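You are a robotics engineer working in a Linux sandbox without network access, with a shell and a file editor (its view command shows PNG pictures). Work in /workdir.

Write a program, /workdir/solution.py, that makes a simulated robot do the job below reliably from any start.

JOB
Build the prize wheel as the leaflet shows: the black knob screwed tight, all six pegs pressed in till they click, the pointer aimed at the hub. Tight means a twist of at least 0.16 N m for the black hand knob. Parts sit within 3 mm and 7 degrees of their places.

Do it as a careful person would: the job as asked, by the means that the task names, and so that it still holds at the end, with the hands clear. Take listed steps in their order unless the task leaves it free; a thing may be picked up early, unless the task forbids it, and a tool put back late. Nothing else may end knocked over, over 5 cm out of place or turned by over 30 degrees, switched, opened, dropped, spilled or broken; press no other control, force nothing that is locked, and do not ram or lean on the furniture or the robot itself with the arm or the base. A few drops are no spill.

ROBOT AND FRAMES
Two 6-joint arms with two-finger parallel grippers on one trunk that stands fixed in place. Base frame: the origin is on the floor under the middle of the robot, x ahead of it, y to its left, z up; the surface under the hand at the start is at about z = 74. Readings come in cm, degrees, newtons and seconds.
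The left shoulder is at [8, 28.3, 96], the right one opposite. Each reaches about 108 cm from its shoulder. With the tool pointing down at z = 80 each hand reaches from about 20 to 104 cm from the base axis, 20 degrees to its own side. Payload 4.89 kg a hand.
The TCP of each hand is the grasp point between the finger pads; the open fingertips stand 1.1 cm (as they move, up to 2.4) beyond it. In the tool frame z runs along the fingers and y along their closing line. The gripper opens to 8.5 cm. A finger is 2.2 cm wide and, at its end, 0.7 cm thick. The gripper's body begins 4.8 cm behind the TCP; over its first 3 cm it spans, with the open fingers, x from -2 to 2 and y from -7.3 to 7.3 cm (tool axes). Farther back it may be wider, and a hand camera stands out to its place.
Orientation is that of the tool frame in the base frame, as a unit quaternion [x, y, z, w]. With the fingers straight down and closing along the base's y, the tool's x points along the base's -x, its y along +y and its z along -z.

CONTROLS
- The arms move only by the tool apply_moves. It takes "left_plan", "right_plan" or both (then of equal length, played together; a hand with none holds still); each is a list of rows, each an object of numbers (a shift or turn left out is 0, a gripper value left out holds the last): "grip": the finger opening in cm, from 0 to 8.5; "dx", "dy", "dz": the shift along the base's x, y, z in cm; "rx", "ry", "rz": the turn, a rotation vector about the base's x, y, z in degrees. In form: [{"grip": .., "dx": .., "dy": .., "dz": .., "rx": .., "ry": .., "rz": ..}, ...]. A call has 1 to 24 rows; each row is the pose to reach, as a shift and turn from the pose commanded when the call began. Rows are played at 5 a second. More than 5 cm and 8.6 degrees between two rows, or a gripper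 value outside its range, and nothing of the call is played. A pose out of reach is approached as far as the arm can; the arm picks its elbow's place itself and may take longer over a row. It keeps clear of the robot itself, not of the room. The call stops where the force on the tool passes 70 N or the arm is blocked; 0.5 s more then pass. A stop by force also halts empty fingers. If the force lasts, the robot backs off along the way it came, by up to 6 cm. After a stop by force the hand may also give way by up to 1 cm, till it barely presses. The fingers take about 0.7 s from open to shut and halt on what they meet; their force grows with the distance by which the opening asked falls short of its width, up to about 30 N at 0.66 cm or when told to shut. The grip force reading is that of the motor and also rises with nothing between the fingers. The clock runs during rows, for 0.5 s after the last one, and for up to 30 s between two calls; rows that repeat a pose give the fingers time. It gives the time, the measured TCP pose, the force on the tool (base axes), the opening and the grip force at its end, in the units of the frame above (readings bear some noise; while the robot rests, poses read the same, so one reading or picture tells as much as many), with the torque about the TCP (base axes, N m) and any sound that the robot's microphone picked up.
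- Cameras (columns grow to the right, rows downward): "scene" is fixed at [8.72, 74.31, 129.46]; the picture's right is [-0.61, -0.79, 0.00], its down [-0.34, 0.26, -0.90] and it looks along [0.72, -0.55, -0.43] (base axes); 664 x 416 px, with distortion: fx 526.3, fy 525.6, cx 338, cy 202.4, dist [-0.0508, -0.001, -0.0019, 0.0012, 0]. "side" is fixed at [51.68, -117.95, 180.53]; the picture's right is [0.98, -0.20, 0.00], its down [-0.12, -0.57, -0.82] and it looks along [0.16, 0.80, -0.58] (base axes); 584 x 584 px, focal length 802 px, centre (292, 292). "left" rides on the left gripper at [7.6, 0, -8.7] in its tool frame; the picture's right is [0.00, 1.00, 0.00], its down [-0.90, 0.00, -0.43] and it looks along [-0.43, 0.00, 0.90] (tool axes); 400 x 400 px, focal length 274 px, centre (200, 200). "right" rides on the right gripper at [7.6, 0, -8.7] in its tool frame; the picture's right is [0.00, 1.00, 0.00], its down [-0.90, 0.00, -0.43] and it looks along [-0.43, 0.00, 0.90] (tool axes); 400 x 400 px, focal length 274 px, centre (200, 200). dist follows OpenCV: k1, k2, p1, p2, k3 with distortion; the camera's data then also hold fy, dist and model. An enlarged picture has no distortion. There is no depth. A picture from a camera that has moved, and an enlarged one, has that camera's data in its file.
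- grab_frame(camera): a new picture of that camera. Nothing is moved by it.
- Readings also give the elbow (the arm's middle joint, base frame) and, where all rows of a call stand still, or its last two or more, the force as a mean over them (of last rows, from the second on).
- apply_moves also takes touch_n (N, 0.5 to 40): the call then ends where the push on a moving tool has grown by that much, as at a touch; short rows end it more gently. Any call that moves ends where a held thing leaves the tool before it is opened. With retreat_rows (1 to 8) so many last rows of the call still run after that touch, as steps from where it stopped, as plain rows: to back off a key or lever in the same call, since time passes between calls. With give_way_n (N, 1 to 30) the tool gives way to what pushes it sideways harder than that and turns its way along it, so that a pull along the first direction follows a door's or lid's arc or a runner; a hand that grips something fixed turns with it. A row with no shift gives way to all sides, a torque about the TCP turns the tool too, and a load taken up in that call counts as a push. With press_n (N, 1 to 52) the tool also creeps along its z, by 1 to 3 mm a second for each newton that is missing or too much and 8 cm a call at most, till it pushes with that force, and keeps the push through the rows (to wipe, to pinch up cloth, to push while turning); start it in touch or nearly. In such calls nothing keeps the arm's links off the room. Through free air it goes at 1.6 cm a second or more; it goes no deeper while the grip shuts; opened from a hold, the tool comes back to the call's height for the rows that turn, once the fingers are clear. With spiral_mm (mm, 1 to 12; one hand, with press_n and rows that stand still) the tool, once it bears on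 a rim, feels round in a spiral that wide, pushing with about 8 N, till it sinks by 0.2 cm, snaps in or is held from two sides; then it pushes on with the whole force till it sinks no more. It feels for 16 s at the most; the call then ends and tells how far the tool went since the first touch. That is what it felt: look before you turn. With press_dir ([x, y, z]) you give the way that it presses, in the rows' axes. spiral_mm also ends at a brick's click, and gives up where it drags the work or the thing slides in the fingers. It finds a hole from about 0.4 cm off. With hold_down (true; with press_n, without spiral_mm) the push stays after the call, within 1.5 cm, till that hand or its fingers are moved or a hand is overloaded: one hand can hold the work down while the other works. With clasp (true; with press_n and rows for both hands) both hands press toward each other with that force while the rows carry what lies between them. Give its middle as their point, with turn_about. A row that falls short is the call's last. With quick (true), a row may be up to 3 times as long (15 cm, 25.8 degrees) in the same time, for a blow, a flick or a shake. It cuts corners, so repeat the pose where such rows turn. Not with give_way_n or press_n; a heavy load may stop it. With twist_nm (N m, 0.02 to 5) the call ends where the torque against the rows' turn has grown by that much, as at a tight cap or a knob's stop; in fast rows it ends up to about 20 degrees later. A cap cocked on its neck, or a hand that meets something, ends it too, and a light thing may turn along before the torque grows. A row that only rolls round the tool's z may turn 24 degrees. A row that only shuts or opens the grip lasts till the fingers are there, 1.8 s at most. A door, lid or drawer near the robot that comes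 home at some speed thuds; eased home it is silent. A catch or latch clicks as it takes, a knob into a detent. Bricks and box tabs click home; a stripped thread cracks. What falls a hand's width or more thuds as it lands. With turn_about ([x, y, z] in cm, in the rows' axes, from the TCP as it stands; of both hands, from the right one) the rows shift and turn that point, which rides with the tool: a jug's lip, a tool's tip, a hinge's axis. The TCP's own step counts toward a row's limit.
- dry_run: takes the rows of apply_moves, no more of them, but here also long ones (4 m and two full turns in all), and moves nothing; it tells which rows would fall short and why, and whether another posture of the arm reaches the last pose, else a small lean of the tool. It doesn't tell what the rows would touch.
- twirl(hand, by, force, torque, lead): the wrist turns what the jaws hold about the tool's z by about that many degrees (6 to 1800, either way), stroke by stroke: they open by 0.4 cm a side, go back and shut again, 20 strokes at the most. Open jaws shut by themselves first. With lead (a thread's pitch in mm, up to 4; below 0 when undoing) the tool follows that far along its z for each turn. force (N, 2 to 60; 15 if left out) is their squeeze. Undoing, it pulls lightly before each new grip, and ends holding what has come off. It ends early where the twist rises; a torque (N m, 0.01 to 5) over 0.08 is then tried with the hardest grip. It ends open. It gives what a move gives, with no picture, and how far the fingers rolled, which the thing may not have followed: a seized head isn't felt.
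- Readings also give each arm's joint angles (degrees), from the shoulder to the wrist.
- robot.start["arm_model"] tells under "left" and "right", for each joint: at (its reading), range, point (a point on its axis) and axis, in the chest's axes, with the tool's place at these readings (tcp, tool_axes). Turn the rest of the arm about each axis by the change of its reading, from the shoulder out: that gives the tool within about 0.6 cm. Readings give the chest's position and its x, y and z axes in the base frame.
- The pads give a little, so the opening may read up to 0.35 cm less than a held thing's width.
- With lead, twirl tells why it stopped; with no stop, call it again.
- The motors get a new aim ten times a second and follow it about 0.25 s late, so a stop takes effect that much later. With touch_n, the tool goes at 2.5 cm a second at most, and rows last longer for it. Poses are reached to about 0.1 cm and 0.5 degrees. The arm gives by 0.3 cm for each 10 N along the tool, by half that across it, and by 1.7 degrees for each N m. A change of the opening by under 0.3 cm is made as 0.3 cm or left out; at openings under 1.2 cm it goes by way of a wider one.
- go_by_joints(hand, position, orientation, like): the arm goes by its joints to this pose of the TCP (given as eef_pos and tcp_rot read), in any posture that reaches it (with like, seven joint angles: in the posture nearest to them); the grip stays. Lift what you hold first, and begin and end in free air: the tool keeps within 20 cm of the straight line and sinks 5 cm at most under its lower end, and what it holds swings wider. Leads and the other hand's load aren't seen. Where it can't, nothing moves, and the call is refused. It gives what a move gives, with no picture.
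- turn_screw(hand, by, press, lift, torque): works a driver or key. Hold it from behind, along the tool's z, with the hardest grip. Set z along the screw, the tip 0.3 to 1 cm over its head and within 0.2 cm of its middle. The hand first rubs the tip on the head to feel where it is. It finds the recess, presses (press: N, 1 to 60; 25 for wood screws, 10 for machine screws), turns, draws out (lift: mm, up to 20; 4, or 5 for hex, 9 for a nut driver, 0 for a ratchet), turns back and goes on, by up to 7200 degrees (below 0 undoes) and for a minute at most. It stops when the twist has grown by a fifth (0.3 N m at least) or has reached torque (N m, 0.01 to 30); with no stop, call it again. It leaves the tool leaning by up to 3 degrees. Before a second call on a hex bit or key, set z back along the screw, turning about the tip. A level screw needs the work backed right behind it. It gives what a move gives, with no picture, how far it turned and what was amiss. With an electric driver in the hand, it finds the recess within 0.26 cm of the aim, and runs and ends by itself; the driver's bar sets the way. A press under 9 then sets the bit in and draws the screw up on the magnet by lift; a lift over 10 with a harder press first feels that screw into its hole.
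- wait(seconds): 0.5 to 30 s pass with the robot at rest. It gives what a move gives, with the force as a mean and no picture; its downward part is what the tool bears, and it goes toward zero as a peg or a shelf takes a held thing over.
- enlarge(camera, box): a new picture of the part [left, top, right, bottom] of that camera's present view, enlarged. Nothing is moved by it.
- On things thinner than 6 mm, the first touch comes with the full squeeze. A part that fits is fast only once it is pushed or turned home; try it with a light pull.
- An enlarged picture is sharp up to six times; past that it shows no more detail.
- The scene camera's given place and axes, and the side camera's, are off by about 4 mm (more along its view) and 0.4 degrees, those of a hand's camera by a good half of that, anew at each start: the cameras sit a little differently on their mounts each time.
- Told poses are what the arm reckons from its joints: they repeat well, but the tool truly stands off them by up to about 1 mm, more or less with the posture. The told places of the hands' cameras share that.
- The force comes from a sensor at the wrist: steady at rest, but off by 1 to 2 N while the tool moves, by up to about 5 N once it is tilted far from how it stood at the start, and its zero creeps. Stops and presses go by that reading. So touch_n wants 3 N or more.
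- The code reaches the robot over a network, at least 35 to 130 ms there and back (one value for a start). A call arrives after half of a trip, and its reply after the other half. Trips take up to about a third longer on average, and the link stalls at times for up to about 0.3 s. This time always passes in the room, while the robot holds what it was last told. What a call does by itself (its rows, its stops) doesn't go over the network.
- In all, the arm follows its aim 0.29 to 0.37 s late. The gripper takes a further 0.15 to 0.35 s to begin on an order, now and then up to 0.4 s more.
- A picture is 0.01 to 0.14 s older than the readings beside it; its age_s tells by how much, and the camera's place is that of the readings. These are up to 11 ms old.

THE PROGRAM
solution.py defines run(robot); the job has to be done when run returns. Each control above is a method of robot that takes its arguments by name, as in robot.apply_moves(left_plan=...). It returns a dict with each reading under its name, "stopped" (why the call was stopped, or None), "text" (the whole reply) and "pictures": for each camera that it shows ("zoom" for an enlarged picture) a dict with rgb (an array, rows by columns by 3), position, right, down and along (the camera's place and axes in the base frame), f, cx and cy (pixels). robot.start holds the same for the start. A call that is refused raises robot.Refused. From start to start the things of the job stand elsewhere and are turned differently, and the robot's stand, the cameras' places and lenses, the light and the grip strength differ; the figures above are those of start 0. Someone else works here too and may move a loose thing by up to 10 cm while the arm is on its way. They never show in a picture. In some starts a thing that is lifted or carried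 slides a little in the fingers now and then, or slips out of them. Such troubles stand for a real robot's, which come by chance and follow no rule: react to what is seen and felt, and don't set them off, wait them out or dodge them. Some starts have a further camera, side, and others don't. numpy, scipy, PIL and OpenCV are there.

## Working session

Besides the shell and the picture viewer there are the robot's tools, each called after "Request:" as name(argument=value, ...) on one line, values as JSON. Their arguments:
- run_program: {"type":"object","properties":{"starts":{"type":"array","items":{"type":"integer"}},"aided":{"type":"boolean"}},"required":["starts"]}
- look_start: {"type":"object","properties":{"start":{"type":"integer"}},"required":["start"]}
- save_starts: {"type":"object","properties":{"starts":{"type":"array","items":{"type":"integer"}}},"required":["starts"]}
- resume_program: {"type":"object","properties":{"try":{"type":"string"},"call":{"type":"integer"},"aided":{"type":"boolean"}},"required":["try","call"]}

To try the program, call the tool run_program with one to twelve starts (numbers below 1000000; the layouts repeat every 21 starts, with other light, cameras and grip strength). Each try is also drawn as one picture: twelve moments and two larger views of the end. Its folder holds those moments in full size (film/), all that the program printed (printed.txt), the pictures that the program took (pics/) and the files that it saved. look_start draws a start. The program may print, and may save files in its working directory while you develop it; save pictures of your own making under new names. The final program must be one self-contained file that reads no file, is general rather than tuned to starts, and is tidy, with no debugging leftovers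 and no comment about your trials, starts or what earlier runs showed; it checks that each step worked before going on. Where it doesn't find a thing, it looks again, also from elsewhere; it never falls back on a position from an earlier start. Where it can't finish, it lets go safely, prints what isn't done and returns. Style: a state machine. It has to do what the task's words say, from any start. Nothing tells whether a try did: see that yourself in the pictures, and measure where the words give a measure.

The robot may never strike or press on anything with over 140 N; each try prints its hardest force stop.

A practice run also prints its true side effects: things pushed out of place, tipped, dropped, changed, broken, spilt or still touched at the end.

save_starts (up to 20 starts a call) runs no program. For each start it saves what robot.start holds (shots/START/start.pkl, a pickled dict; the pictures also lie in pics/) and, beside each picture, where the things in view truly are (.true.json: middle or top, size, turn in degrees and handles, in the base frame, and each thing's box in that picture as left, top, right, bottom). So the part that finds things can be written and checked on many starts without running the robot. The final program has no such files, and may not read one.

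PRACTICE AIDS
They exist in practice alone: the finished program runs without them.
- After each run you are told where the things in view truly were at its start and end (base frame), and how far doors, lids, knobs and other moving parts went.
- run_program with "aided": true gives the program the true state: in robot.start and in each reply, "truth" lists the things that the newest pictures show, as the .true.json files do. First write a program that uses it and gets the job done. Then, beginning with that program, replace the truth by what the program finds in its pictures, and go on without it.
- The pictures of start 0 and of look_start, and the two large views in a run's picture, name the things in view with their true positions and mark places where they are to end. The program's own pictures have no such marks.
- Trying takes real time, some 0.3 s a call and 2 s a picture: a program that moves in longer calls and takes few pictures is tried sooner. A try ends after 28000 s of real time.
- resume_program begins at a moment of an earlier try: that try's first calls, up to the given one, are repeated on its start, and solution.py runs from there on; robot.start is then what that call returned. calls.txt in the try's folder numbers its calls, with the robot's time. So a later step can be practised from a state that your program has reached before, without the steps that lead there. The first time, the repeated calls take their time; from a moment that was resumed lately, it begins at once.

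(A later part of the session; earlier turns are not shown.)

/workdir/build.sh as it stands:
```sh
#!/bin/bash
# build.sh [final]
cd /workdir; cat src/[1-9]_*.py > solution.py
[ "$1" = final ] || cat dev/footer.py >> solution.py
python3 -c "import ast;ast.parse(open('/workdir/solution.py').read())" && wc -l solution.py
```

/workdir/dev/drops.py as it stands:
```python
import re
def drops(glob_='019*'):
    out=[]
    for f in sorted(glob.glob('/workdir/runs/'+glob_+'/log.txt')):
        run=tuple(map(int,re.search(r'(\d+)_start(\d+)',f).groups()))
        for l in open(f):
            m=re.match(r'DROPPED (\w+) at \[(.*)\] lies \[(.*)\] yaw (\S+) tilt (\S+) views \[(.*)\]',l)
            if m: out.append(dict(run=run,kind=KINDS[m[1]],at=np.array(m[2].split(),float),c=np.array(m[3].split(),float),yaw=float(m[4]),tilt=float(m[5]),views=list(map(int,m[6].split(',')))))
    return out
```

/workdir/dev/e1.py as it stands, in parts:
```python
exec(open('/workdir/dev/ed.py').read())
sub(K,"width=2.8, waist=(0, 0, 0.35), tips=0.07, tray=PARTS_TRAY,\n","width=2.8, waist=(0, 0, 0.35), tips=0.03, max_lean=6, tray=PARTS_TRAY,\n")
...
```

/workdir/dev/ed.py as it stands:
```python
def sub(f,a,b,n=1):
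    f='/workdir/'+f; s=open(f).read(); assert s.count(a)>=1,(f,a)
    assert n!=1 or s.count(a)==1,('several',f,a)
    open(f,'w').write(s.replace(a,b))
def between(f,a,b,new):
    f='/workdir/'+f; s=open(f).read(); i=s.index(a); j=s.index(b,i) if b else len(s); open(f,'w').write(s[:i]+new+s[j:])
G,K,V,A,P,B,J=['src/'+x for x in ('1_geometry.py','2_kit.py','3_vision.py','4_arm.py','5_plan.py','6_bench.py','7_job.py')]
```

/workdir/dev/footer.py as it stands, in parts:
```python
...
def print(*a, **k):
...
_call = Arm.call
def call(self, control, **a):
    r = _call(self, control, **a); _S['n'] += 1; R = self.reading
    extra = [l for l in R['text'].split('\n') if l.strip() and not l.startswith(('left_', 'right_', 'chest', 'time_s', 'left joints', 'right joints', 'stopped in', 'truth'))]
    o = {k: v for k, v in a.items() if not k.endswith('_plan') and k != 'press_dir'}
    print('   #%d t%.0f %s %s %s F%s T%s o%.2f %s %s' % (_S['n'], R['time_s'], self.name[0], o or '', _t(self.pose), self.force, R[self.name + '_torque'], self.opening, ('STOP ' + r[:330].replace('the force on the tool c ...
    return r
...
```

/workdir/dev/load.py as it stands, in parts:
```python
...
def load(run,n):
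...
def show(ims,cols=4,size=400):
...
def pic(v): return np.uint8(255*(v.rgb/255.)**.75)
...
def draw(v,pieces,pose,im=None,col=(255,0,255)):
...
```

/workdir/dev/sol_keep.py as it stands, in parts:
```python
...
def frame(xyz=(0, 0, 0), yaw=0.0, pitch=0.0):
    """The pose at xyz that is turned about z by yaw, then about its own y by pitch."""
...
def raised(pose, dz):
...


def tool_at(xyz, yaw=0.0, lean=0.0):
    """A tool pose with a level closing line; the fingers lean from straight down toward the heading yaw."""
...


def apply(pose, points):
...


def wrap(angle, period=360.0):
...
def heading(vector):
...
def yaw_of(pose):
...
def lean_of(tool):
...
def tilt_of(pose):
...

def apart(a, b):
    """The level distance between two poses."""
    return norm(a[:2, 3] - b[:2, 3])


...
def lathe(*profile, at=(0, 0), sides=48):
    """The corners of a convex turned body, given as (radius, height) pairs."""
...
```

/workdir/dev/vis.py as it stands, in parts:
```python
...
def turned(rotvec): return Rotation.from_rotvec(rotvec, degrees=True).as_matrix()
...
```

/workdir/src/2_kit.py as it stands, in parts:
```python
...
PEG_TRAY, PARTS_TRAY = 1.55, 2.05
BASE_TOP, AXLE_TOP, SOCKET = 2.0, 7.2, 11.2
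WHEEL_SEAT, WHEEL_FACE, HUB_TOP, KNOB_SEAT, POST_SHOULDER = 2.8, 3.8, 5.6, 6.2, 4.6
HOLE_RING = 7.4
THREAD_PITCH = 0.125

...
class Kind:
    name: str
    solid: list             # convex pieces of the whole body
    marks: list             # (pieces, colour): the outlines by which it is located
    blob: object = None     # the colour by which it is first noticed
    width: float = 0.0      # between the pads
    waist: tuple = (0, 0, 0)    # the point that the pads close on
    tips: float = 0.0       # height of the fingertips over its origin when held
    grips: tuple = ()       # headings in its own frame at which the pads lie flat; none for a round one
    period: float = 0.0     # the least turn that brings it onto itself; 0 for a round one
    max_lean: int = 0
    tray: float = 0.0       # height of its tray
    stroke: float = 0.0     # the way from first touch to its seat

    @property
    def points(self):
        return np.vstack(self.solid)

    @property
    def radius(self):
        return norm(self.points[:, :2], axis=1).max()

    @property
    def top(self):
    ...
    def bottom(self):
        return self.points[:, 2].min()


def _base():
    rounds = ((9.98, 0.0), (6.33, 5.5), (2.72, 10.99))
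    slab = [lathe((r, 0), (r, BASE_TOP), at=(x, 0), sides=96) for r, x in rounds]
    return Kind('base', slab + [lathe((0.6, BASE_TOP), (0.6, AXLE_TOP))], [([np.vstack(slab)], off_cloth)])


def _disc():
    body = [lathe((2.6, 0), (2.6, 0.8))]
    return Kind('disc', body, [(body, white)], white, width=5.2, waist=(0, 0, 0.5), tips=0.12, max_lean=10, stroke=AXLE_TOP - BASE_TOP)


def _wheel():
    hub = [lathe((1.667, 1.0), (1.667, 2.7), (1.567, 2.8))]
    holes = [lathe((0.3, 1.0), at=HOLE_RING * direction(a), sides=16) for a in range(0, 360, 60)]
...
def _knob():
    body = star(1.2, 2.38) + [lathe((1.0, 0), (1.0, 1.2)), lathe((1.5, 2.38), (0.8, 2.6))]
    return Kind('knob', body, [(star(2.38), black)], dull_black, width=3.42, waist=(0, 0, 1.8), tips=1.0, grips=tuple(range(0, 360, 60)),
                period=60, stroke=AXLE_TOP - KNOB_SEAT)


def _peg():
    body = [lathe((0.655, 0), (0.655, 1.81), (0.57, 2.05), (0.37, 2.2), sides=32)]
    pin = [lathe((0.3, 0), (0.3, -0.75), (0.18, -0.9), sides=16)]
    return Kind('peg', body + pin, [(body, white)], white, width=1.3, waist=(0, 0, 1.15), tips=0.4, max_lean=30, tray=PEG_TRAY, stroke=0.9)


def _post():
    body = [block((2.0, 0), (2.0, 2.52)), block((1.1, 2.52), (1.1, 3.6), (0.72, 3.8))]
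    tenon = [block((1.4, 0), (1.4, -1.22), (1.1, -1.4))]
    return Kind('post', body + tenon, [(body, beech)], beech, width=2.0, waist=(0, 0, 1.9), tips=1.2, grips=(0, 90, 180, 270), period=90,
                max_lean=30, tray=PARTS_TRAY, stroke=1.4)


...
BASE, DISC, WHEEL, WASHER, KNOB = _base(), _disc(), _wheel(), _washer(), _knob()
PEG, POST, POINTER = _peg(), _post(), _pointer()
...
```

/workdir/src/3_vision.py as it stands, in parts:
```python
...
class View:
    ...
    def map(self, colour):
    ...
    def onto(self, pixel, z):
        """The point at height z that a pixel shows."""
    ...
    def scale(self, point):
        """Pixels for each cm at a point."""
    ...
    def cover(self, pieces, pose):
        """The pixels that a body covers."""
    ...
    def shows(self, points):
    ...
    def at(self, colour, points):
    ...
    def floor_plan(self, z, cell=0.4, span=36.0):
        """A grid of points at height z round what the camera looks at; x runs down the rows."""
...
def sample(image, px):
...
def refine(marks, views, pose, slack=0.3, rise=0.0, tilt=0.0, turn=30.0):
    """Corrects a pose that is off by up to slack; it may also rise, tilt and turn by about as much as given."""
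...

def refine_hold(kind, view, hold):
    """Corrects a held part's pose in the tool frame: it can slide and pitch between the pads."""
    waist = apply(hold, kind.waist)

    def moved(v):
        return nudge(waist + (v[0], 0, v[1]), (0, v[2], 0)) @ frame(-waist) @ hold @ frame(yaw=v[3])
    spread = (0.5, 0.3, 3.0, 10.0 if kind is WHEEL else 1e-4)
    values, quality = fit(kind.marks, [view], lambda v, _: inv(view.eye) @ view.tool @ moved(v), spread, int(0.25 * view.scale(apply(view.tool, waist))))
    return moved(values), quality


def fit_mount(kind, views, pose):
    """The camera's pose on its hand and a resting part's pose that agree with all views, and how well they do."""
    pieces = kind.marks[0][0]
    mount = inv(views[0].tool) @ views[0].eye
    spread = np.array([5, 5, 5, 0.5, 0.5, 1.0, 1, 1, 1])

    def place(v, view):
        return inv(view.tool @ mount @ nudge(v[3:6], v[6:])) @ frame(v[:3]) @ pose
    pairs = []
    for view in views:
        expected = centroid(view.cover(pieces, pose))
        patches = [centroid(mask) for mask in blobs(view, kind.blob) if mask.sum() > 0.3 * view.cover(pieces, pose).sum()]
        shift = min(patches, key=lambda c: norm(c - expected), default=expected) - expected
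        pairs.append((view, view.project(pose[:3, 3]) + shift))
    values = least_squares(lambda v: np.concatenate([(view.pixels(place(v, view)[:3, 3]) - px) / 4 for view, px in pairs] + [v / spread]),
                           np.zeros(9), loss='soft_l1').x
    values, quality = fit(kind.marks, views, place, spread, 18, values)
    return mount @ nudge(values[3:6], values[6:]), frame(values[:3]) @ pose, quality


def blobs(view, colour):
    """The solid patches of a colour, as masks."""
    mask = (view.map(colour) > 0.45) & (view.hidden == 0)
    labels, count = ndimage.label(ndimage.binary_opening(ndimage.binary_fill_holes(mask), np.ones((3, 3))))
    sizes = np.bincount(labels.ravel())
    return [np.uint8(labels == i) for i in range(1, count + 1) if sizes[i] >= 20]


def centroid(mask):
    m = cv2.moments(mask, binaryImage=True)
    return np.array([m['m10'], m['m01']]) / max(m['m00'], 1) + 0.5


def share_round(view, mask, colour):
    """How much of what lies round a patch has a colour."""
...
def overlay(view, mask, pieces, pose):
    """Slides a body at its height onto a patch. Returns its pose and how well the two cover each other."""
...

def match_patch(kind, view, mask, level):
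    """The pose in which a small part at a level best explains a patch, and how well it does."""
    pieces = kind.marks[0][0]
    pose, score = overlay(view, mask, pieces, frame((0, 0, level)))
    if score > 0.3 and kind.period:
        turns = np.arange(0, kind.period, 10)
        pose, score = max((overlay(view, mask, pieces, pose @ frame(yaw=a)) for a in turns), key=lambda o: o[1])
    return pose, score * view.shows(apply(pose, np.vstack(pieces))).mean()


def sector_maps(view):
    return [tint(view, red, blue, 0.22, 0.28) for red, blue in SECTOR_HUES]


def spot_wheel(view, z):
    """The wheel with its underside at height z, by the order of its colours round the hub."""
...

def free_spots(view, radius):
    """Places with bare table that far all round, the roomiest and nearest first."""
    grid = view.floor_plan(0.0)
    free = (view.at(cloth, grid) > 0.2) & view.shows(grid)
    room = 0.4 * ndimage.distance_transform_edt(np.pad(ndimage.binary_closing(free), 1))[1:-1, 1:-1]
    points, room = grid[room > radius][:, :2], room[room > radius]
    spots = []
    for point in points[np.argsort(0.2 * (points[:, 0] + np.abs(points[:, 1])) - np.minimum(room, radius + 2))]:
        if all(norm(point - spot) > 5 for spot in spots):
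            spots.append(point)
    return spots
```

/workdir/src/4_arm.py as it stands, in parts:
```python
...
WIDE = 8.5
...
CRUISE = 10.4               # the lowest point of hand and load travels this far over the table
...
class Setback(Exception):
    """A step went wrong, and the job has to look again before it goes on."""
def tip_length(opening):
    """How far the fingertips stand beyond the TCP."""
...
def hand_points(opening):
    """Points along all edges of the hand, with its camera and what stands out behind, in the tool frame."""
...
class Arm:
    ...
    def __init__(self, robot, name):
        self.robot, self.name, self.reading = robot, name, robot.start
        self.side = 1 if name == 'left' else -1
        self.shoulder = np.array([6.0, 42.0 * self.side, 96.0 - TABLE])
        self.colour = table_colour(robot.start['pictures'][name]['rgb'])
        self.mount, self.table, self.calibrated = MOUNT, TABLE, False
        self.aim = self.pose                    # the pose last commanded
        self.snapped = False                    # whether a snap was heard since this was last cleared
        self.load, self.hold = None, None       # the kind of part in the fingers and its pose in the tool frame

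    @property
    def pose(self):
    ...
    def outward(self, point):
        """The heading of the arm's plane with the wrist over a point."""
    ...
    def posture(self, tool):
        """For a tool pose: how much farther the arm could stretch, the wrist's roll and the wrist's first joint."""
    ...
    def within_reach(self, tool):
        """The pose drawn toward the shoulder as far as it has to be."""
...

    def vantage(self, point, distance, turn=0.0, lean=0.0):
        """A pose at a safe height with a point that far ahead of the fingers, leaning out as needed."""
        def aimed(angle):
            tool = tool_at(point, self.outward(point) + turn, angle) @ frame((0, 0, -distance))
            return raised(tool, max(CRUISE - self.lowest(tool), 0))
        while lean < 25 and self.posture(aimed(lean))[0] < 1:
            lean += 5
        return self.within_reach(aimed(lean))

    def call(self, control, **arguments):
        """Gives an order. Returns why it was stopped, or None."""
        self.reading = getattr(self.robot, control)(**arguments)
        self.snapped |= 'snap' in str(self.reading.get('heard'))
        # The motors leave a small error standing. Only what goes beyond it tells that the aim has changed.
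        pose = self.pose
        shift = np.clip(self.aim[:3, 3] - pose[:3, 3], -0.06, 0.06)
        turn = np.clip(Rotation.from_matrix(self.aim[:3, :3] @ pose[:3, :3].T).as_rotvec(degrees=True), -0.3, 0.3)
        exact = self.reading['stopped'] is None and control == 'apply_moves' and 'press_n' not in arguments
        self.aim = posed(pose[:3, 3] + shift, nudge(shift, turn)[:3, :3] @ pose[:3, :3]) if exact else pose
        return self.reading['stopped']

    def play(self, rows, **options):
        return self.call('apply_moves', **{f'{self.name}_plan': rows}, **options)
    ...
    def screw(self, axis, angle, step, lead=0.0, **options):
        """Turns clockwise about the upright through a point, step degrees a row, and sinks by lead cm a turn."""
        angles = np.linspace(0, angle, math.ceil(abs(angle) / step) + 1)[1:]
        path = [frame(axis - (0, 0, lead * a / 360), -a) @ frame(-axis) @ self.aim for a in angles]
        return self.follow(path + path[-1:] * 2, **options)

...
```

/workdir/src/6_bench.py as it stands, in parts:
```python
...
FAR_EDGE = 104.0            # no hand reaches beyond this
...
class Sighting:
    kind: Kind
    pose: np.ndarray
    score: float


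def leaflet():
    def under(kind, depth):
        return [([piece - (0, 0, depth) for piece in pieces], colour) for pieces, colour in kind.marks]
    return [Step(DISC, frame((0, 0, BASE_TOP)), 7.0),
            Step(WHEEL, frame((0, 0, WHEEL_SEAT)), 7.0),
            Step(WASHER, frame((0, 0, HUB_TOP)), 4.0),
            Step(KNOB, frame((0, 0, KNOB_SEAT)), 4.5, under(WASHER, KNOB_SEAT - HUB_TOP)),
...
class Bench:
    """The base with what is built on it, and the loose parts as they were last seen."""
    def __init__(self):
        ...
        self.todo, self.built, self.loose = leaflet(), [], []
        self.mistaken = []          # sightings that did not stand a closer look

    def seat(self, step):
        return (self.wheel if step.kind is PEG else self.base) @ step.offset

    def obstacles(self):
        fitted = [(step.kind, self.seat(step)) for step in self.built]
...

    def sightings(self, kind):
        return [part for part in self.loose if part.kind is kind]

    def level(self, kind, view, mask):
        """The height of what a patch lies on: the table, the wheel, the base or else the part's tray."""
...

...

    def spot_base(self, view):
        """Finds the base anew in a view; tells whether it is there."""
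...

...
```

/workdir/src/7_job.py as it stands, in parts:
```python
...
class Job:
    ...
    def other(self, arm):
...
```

View /workdir/dev/a.png

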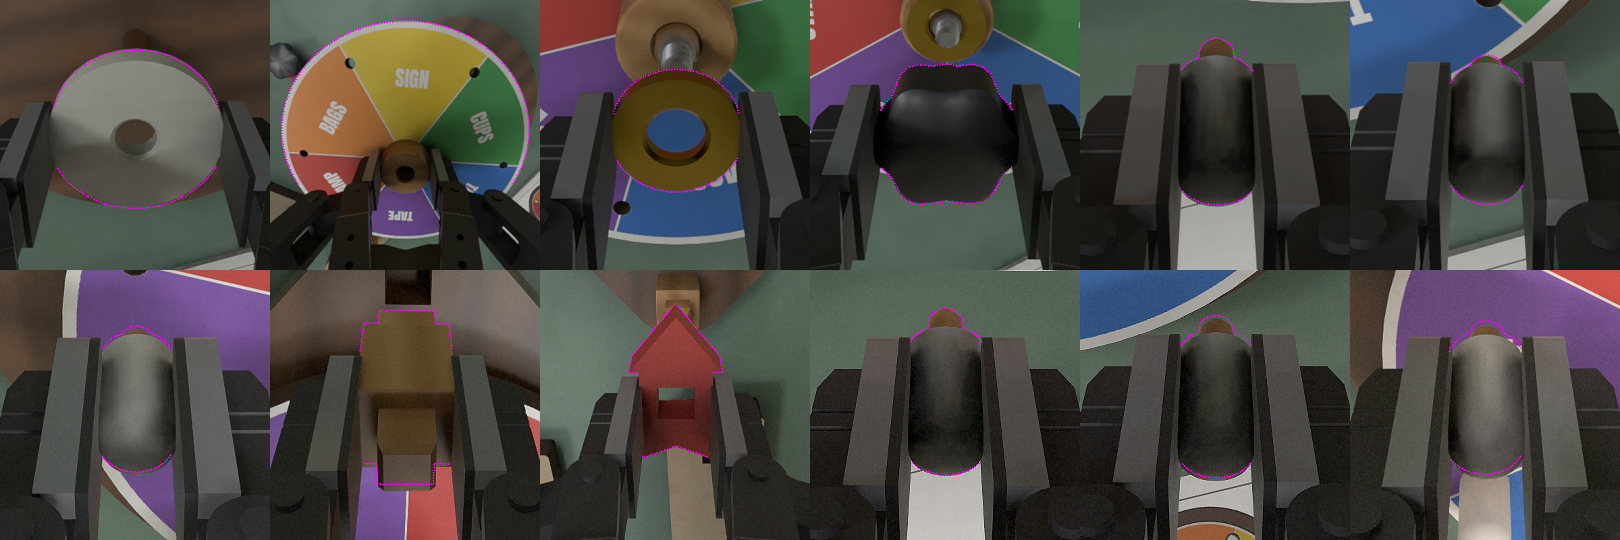

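```bash
cd /workdir && cp -r src dev/src_v019 && cat > dev/e2.py <<'E'
exec(open('/workdir/dev/ed.py').read())
# geometry
sub(G,'''def apart(a, b):''','''def turned(pose, angle, point):
    """The pose turned about the upright through a point."""
    return frame(point, angle) @ frame(-np.asarray(point)) @ pose


def apart(a, b):''')
# kit
sub(K,'''HOLE_RING = 7.4
''','''LEVELS = (0.0, PEG_TRAY, PARTS_TRAY, WHEEL_FACE)        # what a loose part can rest on
HOLE_RING = 7.4
''')
sub(K,'''    blob: object = None     # the colour by which it is first noticed
''','''    blob: object = None     # the colour by which it is first noticed
    side_marks: list = None     # its outlines when it lies on its side, if it can topple
''')
sub(K,'''    @property
    def points(self):''','''    @functools.cached_property
    def points(self):''')
sub(K,'''        return self.points[:, 2].min()

''','''        return self.points[:, 2].min()

    def lying(self, pose):
        return self.side_marks is not None and tilt_of(pose) > 45

    def marks_in(self, pose):
        return self.side_marks if self.lying(pose) else self.marks

    def lowest(self, pose):
        return apply(pose, self.points)[:, 2].min()

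    def resting(self, pose, level):
        """The pose moved up or down till the part rests on a level."""
        return raised(pose, level - self.lowest(pose))

''')
sub(K,'''    rounds = ((9.98, 0.0), (6.33, 5.5), (2.72, 10.99))
    slab = [lathe((r, 0), (r, BASE_TOP), at=(x, 0), sides=96) for r, x in rounds]''','''    rounds = np.linspace((9.98, 0.0), (2.72, 10.99), 6)
    slab = [lathe((r, 0), (r, BASE_TOP), at=(x, 0), sides=96) for r, x in rounds]''')
sub(K,"[([np.vstack(slab)], off_cloth)]","[([np.vstack([slab[0], slab[-1]])], off_cloth)]")
sub(K,'''dull_black, width=3.42, waist=(0, 0, 1.8), tips=1.0, grips=tuple(range(0, 360, 60)),
                period=60,''','''dull_black, [(body, dull_black)], width=3.42, waist=(0, 0, 1.8), tips=1.0,
                grips=tuple(range(0, 360, 60)), period=60,''')
sub(K,"white, width=1.3, waist=(0, 0, 1.15), tips=0.4, max_lean=30, tray","white, [(body, white), (pin, beech)], width=1.3, waist=(0, 0, 1.15), tips=0.4,\n                max_lean=30, tray")
sub(K,'''beech, width=2.0, waist=(0, 0, 1.9), tips=1.2, grips=(0, 90, 180, 270), period=90,
                max_lean=30''','''beech, [(body + tenon, beech)], width=2.0, waist=(0, 0, 1.9), tips=1.2,
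                grips=(0, 90, 180, 270), period=90, max_lean=30''')
# vision
between(V,"def refine_hold(","def fit_mount(",'''def triangulate(kind, views, pose):
    """A part's whole pose from two views, given a pose that is right as far as the first one tells."""
    marks = kind.marks_in(pose)
    pieces, colour = marks[0]
    ray = apply(pose, np.vstack(pieces)).mean(axis=0) - views[0].eye[:3, 3]
    evidence = (views[1].map(kind.blob or colour) - 0.4) * (1 - views[1].hidden)
    poses = [frame(ray / ray[2] * dz) @ pose for dz in np.arange(-2.4, 4.1, 0.2)]
    pose = max(poses, key=lambda p: (evidence * views[1].cover(pieces, p)).sum() / views[1].scale(p[:3, 3]) ** 2)
    for slack in (0.08 * kind.radius + 0.3, 0.2):
        pose, quality = refine(marks, views, pose, slack, rise=1.0, tilt=2.0, turn=30 * bool(kind.period or kind.lying(pose)))
    return pose, quality


def settle(kind, pose):
    """A measured pose set exactly upright or on its side, and on a known level, where it nearly is."""
    tilt = tilt_of(pose)
    if abs(wrap(tilt, 90)) < 7:
        yaw, pitch = (heading(pose[:3, 2]), 90) if tilt > 45 else (yaw_of(pose), 0)
        pose = frame(apply(pose, kind.waist), yaw, pitch) @ frame(-np.array(kind.waist))
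    error = min((level - z for level in LEVELS for z in (pose[2, 3], kind.lowest(pose))), key=abs)
    return raised(pose, error) if abs(error) < 0.25 else pose


''')
between(V,"def blobs(","def centroid(",'''def blobs(view, colour):
    """The solid patches of a colour, as masks; lines and letters are too thin to count."""
    mask = np.uint8(ndimage.binary_fill_holes((view.map(colour) > 0.45) & (view.hidden == 0)))
    thin = 2 * max(int(0.25 * view.scale(view.onto(np.array(mask.shape) / 2, 0))), 1) + 1
    labels, count = ndimage.label(cv2.morphologyEx(mask, cv2.MORPH_OPEN, cv2.getStructuringElement(cv2.MORPH_ELLIPSE, (thin, thin))))
    sizes = np.bincount(labels.ravel())
    return [np.uint8(labels == i) for i in range(1, count + 1) if sizes[i] >= 20]


''')
between(V,"def match_patch(","def sector_maps(",'''def match_patch(kind, view, mask, pose):
    """Slides and turns a small part at its height till it best explains a patch. Returns its pose and how well it does."""
    pieces = kind.marks_in(pose)[0][0]
    period = 360 if kind.lying(pose) else kind.period
    pose, score = overlay(view, mask, pieces, pose)
    if score > 0.3 and period:
        pose, score = max((overlay(view, mask, pieces, frame(yaw=a) @ pose) for a in range(0, period, 10)), key=lambda o: o[1])
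    return pose, score * view.shows(apply(pose, np.vstack(pieces))).mean()


''')
sub(V,'''def free_spots(''','''def tray_edges(view):
    """The trays' edges in a view, as rows of (x, y, radius, top)."""
    grid = view.floor_plan(PARTS_TRAY, cell=0.3, span=15.0)
    tray = ndimage.binary_opening((view.at(birch, grid) > 0.4) & view.shows(grid), np.ones((3, 3)))
    edge = grid[tray & ~ndimage.binary_erosion(tray)]
    return np.c_[edge[:, :2], np.full(len(edge), 0.25), edge[:, 2]]


def free_spots(''')
# arm
sub(A,'''        self.load, self.hold = None, None       # the kind of part in the fingers and its pose in the tool frame
''','''        self.load, self.hold = None, None       # the kind of part in the fingers and its pose in the tool frame
        self.width = None                       # the opening with that part in them
''')
between(A,"    def vantage(","    def call(",'''    def facing(self, point, distance, turn=0.0, floor=0.0):
        """A pose with a point that far ahead of the TCP and the hand above a floor; it leans out as far as needed."""
        for lean in range(0, 30, 5):
            tool = tool_at(point, self.outward(point) + turn, lean * math.cos(math.radians(turn))) @ frame((0, 0, -distance))
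            tool = raised(tool, max(floor - self.lowest(tool), 0))
            if self.posture(tool)[0] > 1:
                break
        return self.within_reach(tool)

    def vantage(self, point, distance, turn=0.0):
        return self.facing(point, distance, turn, CRUISE)

''')
sub(A,'''        return self.reading['stopped']

    def play(''','''        if self.load and self.opening < self.width - 0.4:
            kind, self.load = self.load, None
            raise Setback(f'the {kind.name} slipped out of the fingers')
        return self.reading['stopped']

    def play(''')
sub(A,"path = [frame(axis - (0, 0, lead * a / 360), -a) @ frame(-axis) @ self.aim for a in angles]","path = [raised(turned(self.aim, -a, axis), -lead * a / 360) for a in angles]")
E
python3 dev/e2.py
cat > src/5_plan.py <<'E'
# ---------------------------------------------------------------------------- choosing a hand and a grasp

JAW_GAP = 1.2               # the jaws are this much wider than a part that they are about to take
LET_GO = 0.6                # and this much wider than one that they release
LEANS = (0, 3, -3, 6, -6, 10, -10, 15, -15, 20, -20, 25, -25, 30, -30)
RIGHTING_LEANS = (55, 60, -55, -60)     # against the axis of a lying part, so that it can be stood up
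PAD = np.array([(x, 0, -z) for x in np.linspace(-1.1, 1.1, 45) for z in np.arange(0, 3.8, 0.05) if abs(x) < 0.86 + 0.625 * z])


@dataclass
class Grasp:
    cost: float
    arm: Arm
    tool: np.ndarray
    width: float            # of the part, along the closing line
    snug: bool              # whether the part is held so that it can be fitted; if not, it can only be moved aside


def pillars(things):
    """Rows of (x, y, radius, top): upright cylinders round the pieces of (kind, pose) pairs."""
    rows = []
    for kind, pose in things:
        for piece in kind.solid:
            points = apply(pose, piece)
            middle = (points.min(axis=0) + points.max(axis=0))[:2] / 2
            rows.append((*middle, norm(points[:, :2] - middle, axis=1).max(), points[:, 2].max()))
    return np.array(rows)


def pads_over(point, tips, yaw, lean, width):
    """The tool pose with the middle of the pads on a point and the fingertips at a height."""
    pad = apply(tool_at((0, 0, 0), yaw, lean), PAD + (0, 0, tip_length(width)))
    height = tips - pad[:, 2].min()
    off_level = np.abs(pad[:, 2] + height - point[2])
    level = pad[off_level < off_level.min() + 0.08]
    return tool_at((*(point[:2] - level[:, :2].mean(axis=0)), height), yaw, lean)


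def snug_grasps(kind, pose):
    """(cost, tool pose, width) for the grasps that hold a part square to its axis, with a level closing line."""
    headings = kind.grips or range(0, 360, 15)
    if tilt_of(pose) > 1:
        uphill = heading(pose[2, :2])
        headings = [a for a in (uphill, uphill + 180) if not kind.grips or min(abs(wrap(a - grip)) for grip in kind.grips) < 8]
    leans = RIGHTING_LEANS if kind.lying(pose) else [lean for lean in LEANS if abs(lean) <= kind.max_lean]
    floor = kind.lowest(pose) + min(kind.tips, 0.1)
    for yaw, lean in itertools.product(headings, leans):
        tool = pose @ pads_over(np.array(kind.waist), kind.tips, yaw, lean, kind.width)
        yield 0.0, raised(tool, max(floor - apply(tool, PAD + (0, 0, tip_length(kind.width)))[:, 2].min(), 0)), kind.width


def loose_grasps(kind, pose):
    """(cost, tool pose, width) for grasps from any side and off the middle, for a part that is hard to get at."""
    for turn in range(0, 360, 15):
        axes = frame(yaw=yaw_of(pose) + turn)
        points = apply(inv(axes) @ pose, kind.points)
        low, high = points.min(axis=0), points.max(axis=0)
        width = high[1] - low[1]
        for aside, lean in itertools.product((0, 0.4, -0.4, 0.8, -0.8), (0, 15, -15)) if width < WIDE - JAW_GAP else ():
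            middle = (low + high) / 2 + (aside, 0, 0)
            tool = axes @ pads_over(middle, max(low[2] + 0.1, middle[2] - 0.8), 0, lean, width)
            yield 2 + 3 * abs(aside) + 3 * abs(math.sin(math.radians(2 * turn))) + width / 2, tool, width


def strain(arm, tool, opening, rise, obstacles):
    """How awkward a pose is, with a straight way of rise above it; infinite if it can't be taken."""
    spare, roll, joint = arm.posture(raised(tool, rise))
    if spare < 0.6 or abs(roll) > 155 or not -62 < lean_of(tool) < 37 or joint[2] - rise < 10:
        return math.inf
    points = apply(tool, hand_points(round(opening, 1)))
    near = obstacles[(obstacles[:, 3] > points[:, 2].min()) & (norm(obstacles[:, :2] - tool[:2, 3], axis=1) < obstacles[:, 2] + 17)]
    points = points[points[:, 2] < near[:, 3].max(initial=0) + 1]
    aside = np.hypot(points[:, :1] - near[:, 0], points[:, 1:2] - near[:, 1]) - near[:, 2]
    gap = np.maximum(aside, points[:, 2:] - near[:, 3]).min(initial=9.0)
    if gap < 0.15:
        return math.inf
    return abs(lean_of(tool)) / 10 + (roll / 70) ** 2 + 3 * max(1 - gap, 0) + 0.4 * max(3 - spare, 0)


def find_grasps(arms, kind, pose, obstacles, snug=True):
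    """The grasps that the arms can take, the easiest first."""
    grasps = [Grasp(cost + strain(arm, tool, width + JAW_GAP, kind.top, obstacles), arm, tool, width, snug)
              for cost, tool, width in (snug_grasps if snug else loose_grasps)(kind, pose) for arm in arms]
    return sorted((grasp for grasp in grasps if grasp.cost < math.inf), key=lambda grasp: grasp.cost)


def best_turn(arm, kind, hold, width, goal, obstacles):
    """The cost of setting a held part at a goal, and the best of the turns that leave the part looking the same."""
    others = obstacles[norm(obstacles[:, :2] - goal[:2, 3], axis=1) > 1.2]      # not what it is threaded on
    turns = np.arange(0, 360, kind.period or 15) if tilt_of(goal) < 1 else [0]
    return min((strain(arm, goal @ frame(yaw=turn) @ inv(hold), width + LET_GO, kind.stroke + 1, others), turn) for turn in turns)


def easiest(grasps, kind, pose, goal, obstacles):
    """The cost of the easiest way to take a part to a goal in one grasp, and that grasp; None if there is none."""
    best, placing = (math.inf, None), {}
    for grasp in grasps:
        if grasp.cost >= best[0]:
            break
        hold = inv(grasp.tool) @ pose
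        alike = grasp.snug and not kind.period and tilt_of(goal) < 1
        key = (grasp.arm, round(hold[2, 0], 2) if False else round(hold[0, 2], 2)) if alike else id(grasp)
        if key not in placing:
            placing[key] = best_turn(grasp.arm, kind, hold, grasp.width, goal, obstacles)[0]
        if grasp.cost + placing[key] < best[0]:
            best = grasp.cost + placing[key], grasp
    return best


def onward_cost(arms, kind, pose, seat, obstacles):
    """The cost of the next move from a pose: to the seat, or for a lying knob, to stand it up where it is."""
    goal = frame((*pose[:2, 3], 0)) if kind is KNOB and kind.lying(pose) else seat
    return easiest(find_grasps(arms, kind, pose, obstacles), kind, pose, goal, obstacles)[0]


def plan_rest(grasps, kind, pose, spots, seat, obstacles, arms):
    """The cost, grasp and resting pose of the best way to one of some free spots, with the next move in mind."""
    upright = [grasp for grasp in grasps if grasp.snug] if kind is KNOB and kind.lying(pose) else []
    laid = kind.resting(frame(-apply(pose, kind.waist)) @ pose, 0)
    yaws = range(0, 360 if tilt_of(pose) > 1 else kind.period or 1, 30)
    best = math.inf, None, None
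    for spot in spots:
        for options, rest in [(upright, frame((*spot, 0)))] + [(grasps, frame((*spot, 0), yaw) @ laid) for yaw in yaws]:
            cost, grasp = easiest(options, kind, pose, rest, obstacles)
            if cost < best[0]:
                cost += min(onward_cost(arms, kind, rest, seat, obstacles), 30) + 15 * kind.lying(rest)
                best = min(best, (cost, grasp, rest), key=lambda way: way[0])
    return best


E
sed -i 's/round(hold\[2, 0\], 2) if False else round(hold\[0, 2\], 2)/round(hold[0, 2], 2)/' src/5_plan.py
cat > dev/e3.py <<'E'
exec(open('/workdir/dev/ed.py').read())
sub(B,'''    pose: np.ndarray
    score: float
''','''    pose: np.ndarray
    score: float

    @property
    def middle(self):
        return apply(self.pose, self.kind.waist)

    def near(self, other, distance):
        return norm((self.middle - other.middle)[:2]) < distance
''')
sub(B,'''        self.mistaken = []          # sightings that did not stand a closer look
''','''        self.mistaken = []                  # sightings that did not stand a closer look
        self.trays = np.zeros((0, 4))       # the edges of trays round the part in hand, if it lies on the table
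''')
between(B,"    def obstacles(self):","    def sightings(",'''    def obstacles(self, but=None):
        fitted = [(step.kind, self.seat(step)) for step in self.built]
        loose = [(part.kind, part.pose) for part in self.loose if part is not but and (part.score > 0.72 or part.kind is WHEEL)]
        return np.vstack([pillars([(BASE, self.base)] + fitted + loose), self.trays])

''')
between(B,"    def level(self","    def spot_base(",'''    def attitudes(self, kind, view, mask):
        """The ways in which a part can rest on what a patch lies on: the table, the wheel, the base or its tray."""
        carriers = [top for carrier, pose, top in ((WHEEL, self.wheel, WHEEL_FACE), (BASE, self.base, BASE_TOP))
                    if pose is not None and sample(view.cover(carrier.solid, pose), centroid(mask)) > 0.5]
        on_table = share_round(view, mask, cloth) > 0.5 and WHEEL_FACE not in carriers
        level = 0.0 if on_table else carriers[0] if carriers else kind.tray
        upright = frame((0, 0, level)) if level == kind.tray > 0 else kind.resting(frame(), level)
        return [upright, kind.resting(frame(pitch=90), level)] if kind.side_marks else [upright]

    def can_be(self, part):
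        """Whether a sighting is within reach and is not a fitted part, a wheel's hub or a known mistake."""
        others = [Sighting(step.kind, self.seat(step), 1.0) for step in self.built] + self.mistaken
        hubs = [wheel.pose for wheel in self.sightings(WHEEL)] + [self.wheel] * (self.wheel is not None)
        return (part.middle[0] < FAR_EDGE and not any(other.kind is part.kind and other.near(part, 1.2) for other in others)
                and (part.kind is not POST or all(apart(part.pose, hub) > 2.5 for hub in hubs)))

    def spot(self, kind, view):
        """The loose parts of a kind that a view may show, the likeliest first; a patch can give several."""
        if kind is WHEEL:
            found = spot_wheel(view, 0.0)
        else:
            found = [match_patch(kind, view, mask, pose) for mask in blobs(view, kind.blob) for pose in self.attitudes(kind, view, mask)]
        parts = [Sighting(kind, pose, score - 0.08 * kind.lying(pose)) for pose, score in found if kind is WHEEL or score > 0.55]
        return sorted(filter(self.can_be, parts), key=lambda part: -part.score)

    def scan(self, view):
        """Notes the loose parts in a view, and forgets those that are no longer there."""
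        for kind in dict.fromkeys(step.kind for step in self.todo):
            for old in self.sightings(kind):
                pieces, colour = kind.marks_in(old.pose)[0]
                if view.shows(apply(old.pose, kind.points)).all():
                    if view.map(kind.blob or colour)[view.cover(pieces, old.pose) > 0].mean() < 0.1:
                        self.loose.remove(old)
            for new in self.spot(kind, view):
                same = [old for old in self.sightings(kind) if old.near(new, kind.radius + 0.8)]
                if all(old.score < new.score or not old.near(new, 1.5) for old in same):
                    self.loose = [old for old in self.loose if old not in same] + [new]

''')
E
python3 dev/e3.py; ./build.sh
cat > dev/t14.py <<'E'
exec(open('/workdir/dev/load.py').read()); exec(open('/workdir/dev/drops.py').read())
import time
ims=[]
def base_of(run):
    L=open('/workdir/runs/%03d_start%d/log.txt'%run).read()
    m=re.findall(r'off_cloth.*\n\s+-> \[(\S+) (\S+) \S+ y(\S+)',L)[-1]; return frame((float(m[0]),float(m[1]),0),float(m[2]))
for i,d in enumerate(drops()):
    k=d['kind']; b=Bench(); b.base=base_of(d['run']); b.wheel=raised(b.base,2.8); t0=time.time()
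    far,*vs=[load(d['run'],n) for n in d['views']]
    f=[p for p in b.spot(k,far)]; hit=[p for p in f if norm((p.middle-d['c'])[:2])<2]
    gs=[p for p in b.spot(k,vs[0]) if norm((p.middle-d['c'])[:2])<2.2]
    poses=[p.pose for p in gs]+[turned(p.pose,180,apply(p.pose,np.vstack(k.side_marks[0][0])).mean(0)) for p in gs if k.lying(p.pose)]
    R=sorted((triangulate(k,vs,p) for p in poses),key=lambda r:-r[1])
    s='%2d %-7s far %s false %s | '%(i,k.name,['%.2f'%p.score for p in hit],['%.2f'%p.score for p in f if p not in hit and p.pose[2,3]!=k.tray][:4])
    if R:
        pose=R[0][0]; mid=apply(pose,(-.36 if k is POINTER else 0,0,(k.top+k.bottom)/2))
        s+='q %s err %s tilt %.1f (%d) low %.2f %.1fs'%(['%.2f'%r[1] for r in R],mid-d['c'],tilt_of(pose),d['tilt'],k.lowest(pose),time.time()-t0)
        ims.append(draw(vs[0],k.solid,settle(k,pose)))
    else: ims.append(pic(vs[0]))
    print(s)
show(ims,6,270)
E
python3 dev/t14.py
```

```text
1560 solution.py
 0 washer  far ['0.83'] false [] | q ['1.00'] err [ 0.04 -0.03  0.19] tilt 12.9 (180) low -0.17 0.2s
 1 knob    far ['0.63', '0.60'] false [] | q ['1.00', '0.43', '0.40'] err [ 0.05 -0.07  0.05] tilt 1.5 (0) low 3.83 0.8s
 2 peg     far ['0.80', '0.70'] false ['0.87', '0.68', '0.62', '0.60'] | q ['0.90', '0.89', '0.61'] err [ 0.02 -0.06 -0.  ] tilt 89.4 (90) low 0.04 0.9s
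 3 peg     far ['0.92', '0.55'] false ['0.86', '0.63', '0.58', '0.49'] | q ['1.00', '0.44', '0.33'] err [-0.05 -0.09 -0.03] tilt 1.5 (0) low 0.61 0.8s
 4 peg     far ['0.83'] false ['0.83', '0.53', '0.51'] | q ['0.94', '0.92', '0.62'] err [ 0.02 -0.24 -0.43] tilt 61.2 (90) low -0.66 0.8s
 5 peg     far [] false ['0.80', '0.77'] | q ['1.00', '0.46', '0.20'] err [ 0.05 -0.12 -0.03] tilt 0.4 (0) low 3.72 0.7s
 6 peg     far ['0.84', '0.57'] false ['0.86', '0.84', '0.65', '0.64'] | q ['0.95', '0.94', '0.62'] err [-0.03  0.59 -0.22] tilt 49.6 (90) low -0.66 0.7s
 7 peg     far ['0.85', '0.67'] false ['0.84', '0.84', '0.78', '0.74'] | q ['0.93', '0.83', '0.62'] err [-0.   -0.04 -0.  ] tilt 93.1 (90) low -0.02 0.6s
 8 post    far ['0.71', '0.54'] false [] | q ['0.86', '0.56', '0.43'] err [ 0.05 -0.17 -0.1 ] tilt 88.4 (90) low -0.13 0.5s
 9 pointer far ['0.86'] false [] | q ['0.98'] err [ 0.01 -0.11  0.  ] tilt 0.9 (0) low -0.04 0.3s
10 washer  far ['0.81'] false [] | q ['1.00'] err [-0.05 -0.05  0.04] tilt 0.2 (0) low -0.01 0.2s
11 knob    far ['0.63', '0.61'] false [] | q ['0.49', '0.36', '0.26'] err [-0.   -0.06  0.09] tilt 93.3 (90) low 0.01 0.9s
12 peg     far ['0.85', '0.83'] false ['0.56'] | q ['0.95', '0.86', '0.65'] err [-0.62 -0.02 -0.07] tilt 90.3 (90) low -0.03 0.7s
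13 peg     far ['0.93', '0.61'] false ['0.86', '0.79', '0.68'] | q ['1.00', '0.42', '0.33'] err [ 0.04 -0.06  0.03] tilt 0.9 (0) low -0.02 0.6s
14 peg     far ['0.84', '0.57'] false ['0.87', '0.78', '0.70', '0.68'] | q ['0.91', '0.88', '0.62'] err [-0.63  0.34 -0.15] tilt 67.1 (90) low -0.40 0.7s
15 peg     far ['0.92', '0.59'] false ['0.84', '0.77', '0.73', '0.72'] | q ['1.00', '0.44', '0.18'] err [-0.04 -0.06  0.02] tilt 0.8 (0) low -0.03 0.7s
16 peg     far ['0.79', '0.65'] false ['0.94', '0.86', '0.82', '0.74'] | q ['0.96', '0.61'] err [ 0.08 -0.01 -0.1 ] tilt 90.5 (90) low -0.07 0.7s
17 peg     far ['0.84', '0.57'] false ['0.95', '0.85', '0.84', '0.82'] | q ['0.95', '0.80', '0.60'] err [ 0.02 -0.02 -0.05] tilt 88.5 (90) low -0.02 0.8s
18 post    far ['0.62'] false [] | q ['0.87', '0.33', '0.31'] err [ 0.03 -0.01 -0.02] tilt 0.2 (0) low 1.98 0.4s
19 pointer far ['0.87'] false [] | q ['0.99'] err [ 0.  0. -0.] tilt 0.9 (180) low -0.02 0.3s
20 washer  far ['0.78'] false [] | q ['0.91'] err [-0.03  0.02  0.2 ] tilt 13.1 (0) low -0.16 0.2s
21 knob    far ['0.49'] false [] | q ['0.36', '0.35', '0.33'] err [ 0.81  0.44 -2.31] tilt 88.5 (90) low 1.44 0.8s
22 peg     far ['0.95', '0.61'] false ['0.82', '0.57', '0.57', '0.56'] | q ['1.00', '0.71', '0.18'] err [ 0.   -0.02  0.  ] tilt 0.5 (0) low 0.45 0.9s
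23 peg     far [] false ['0.92', '0.74'] | q ['0.95', '0.60'] err [-0.02 -0.   -0.02] tilt 92.6 (90) low 3.78 0.6s
24 peg     far ['0.80', '0.75'] false ['0.93', '0.73', '0.62', '0.61'] | q ['0.89', '0.84', '0.41'] err [-0.04 -0.06 -0.12] tilt 90.7 (90) low -0.09 1.0s
25 peg     far [] false ['0.79', '0.55'] | q ['0.86', '0.61'] err [-0.04 -0.02  0.11] tilt 96.1 (90) low 3.83 0.5s
26 peg     far ['0.87', '0.56'] false ['0.93', '0.76', '0.75', '0.74'] | q ['0.92', '0.63'] err [ 0.03 -0.03 -0.14] tilt 87.5 (90) low -0.12 0.6s
27 peg     far ['0.78', '0.60'] false ['0.82', '0.81', '0.58'] | q ['0.91', '0.88', '0.67'] err [-0.77  0.07 -0.25] tilt 66.2 (90) low -0.41 0.6s
28 post    far ['0.66'] false [] | q ['0.90', '0.37', '0.34'] err [-0.06 -0.01  0.05] tilt 0.7 (0) low 0.04 0.4s
29 pointer far ['0.88'] false [] | q ['0.99'] err [-0.07 -0.   -0.01] tilt 1.0 (0) low 2.05 0.3s
```

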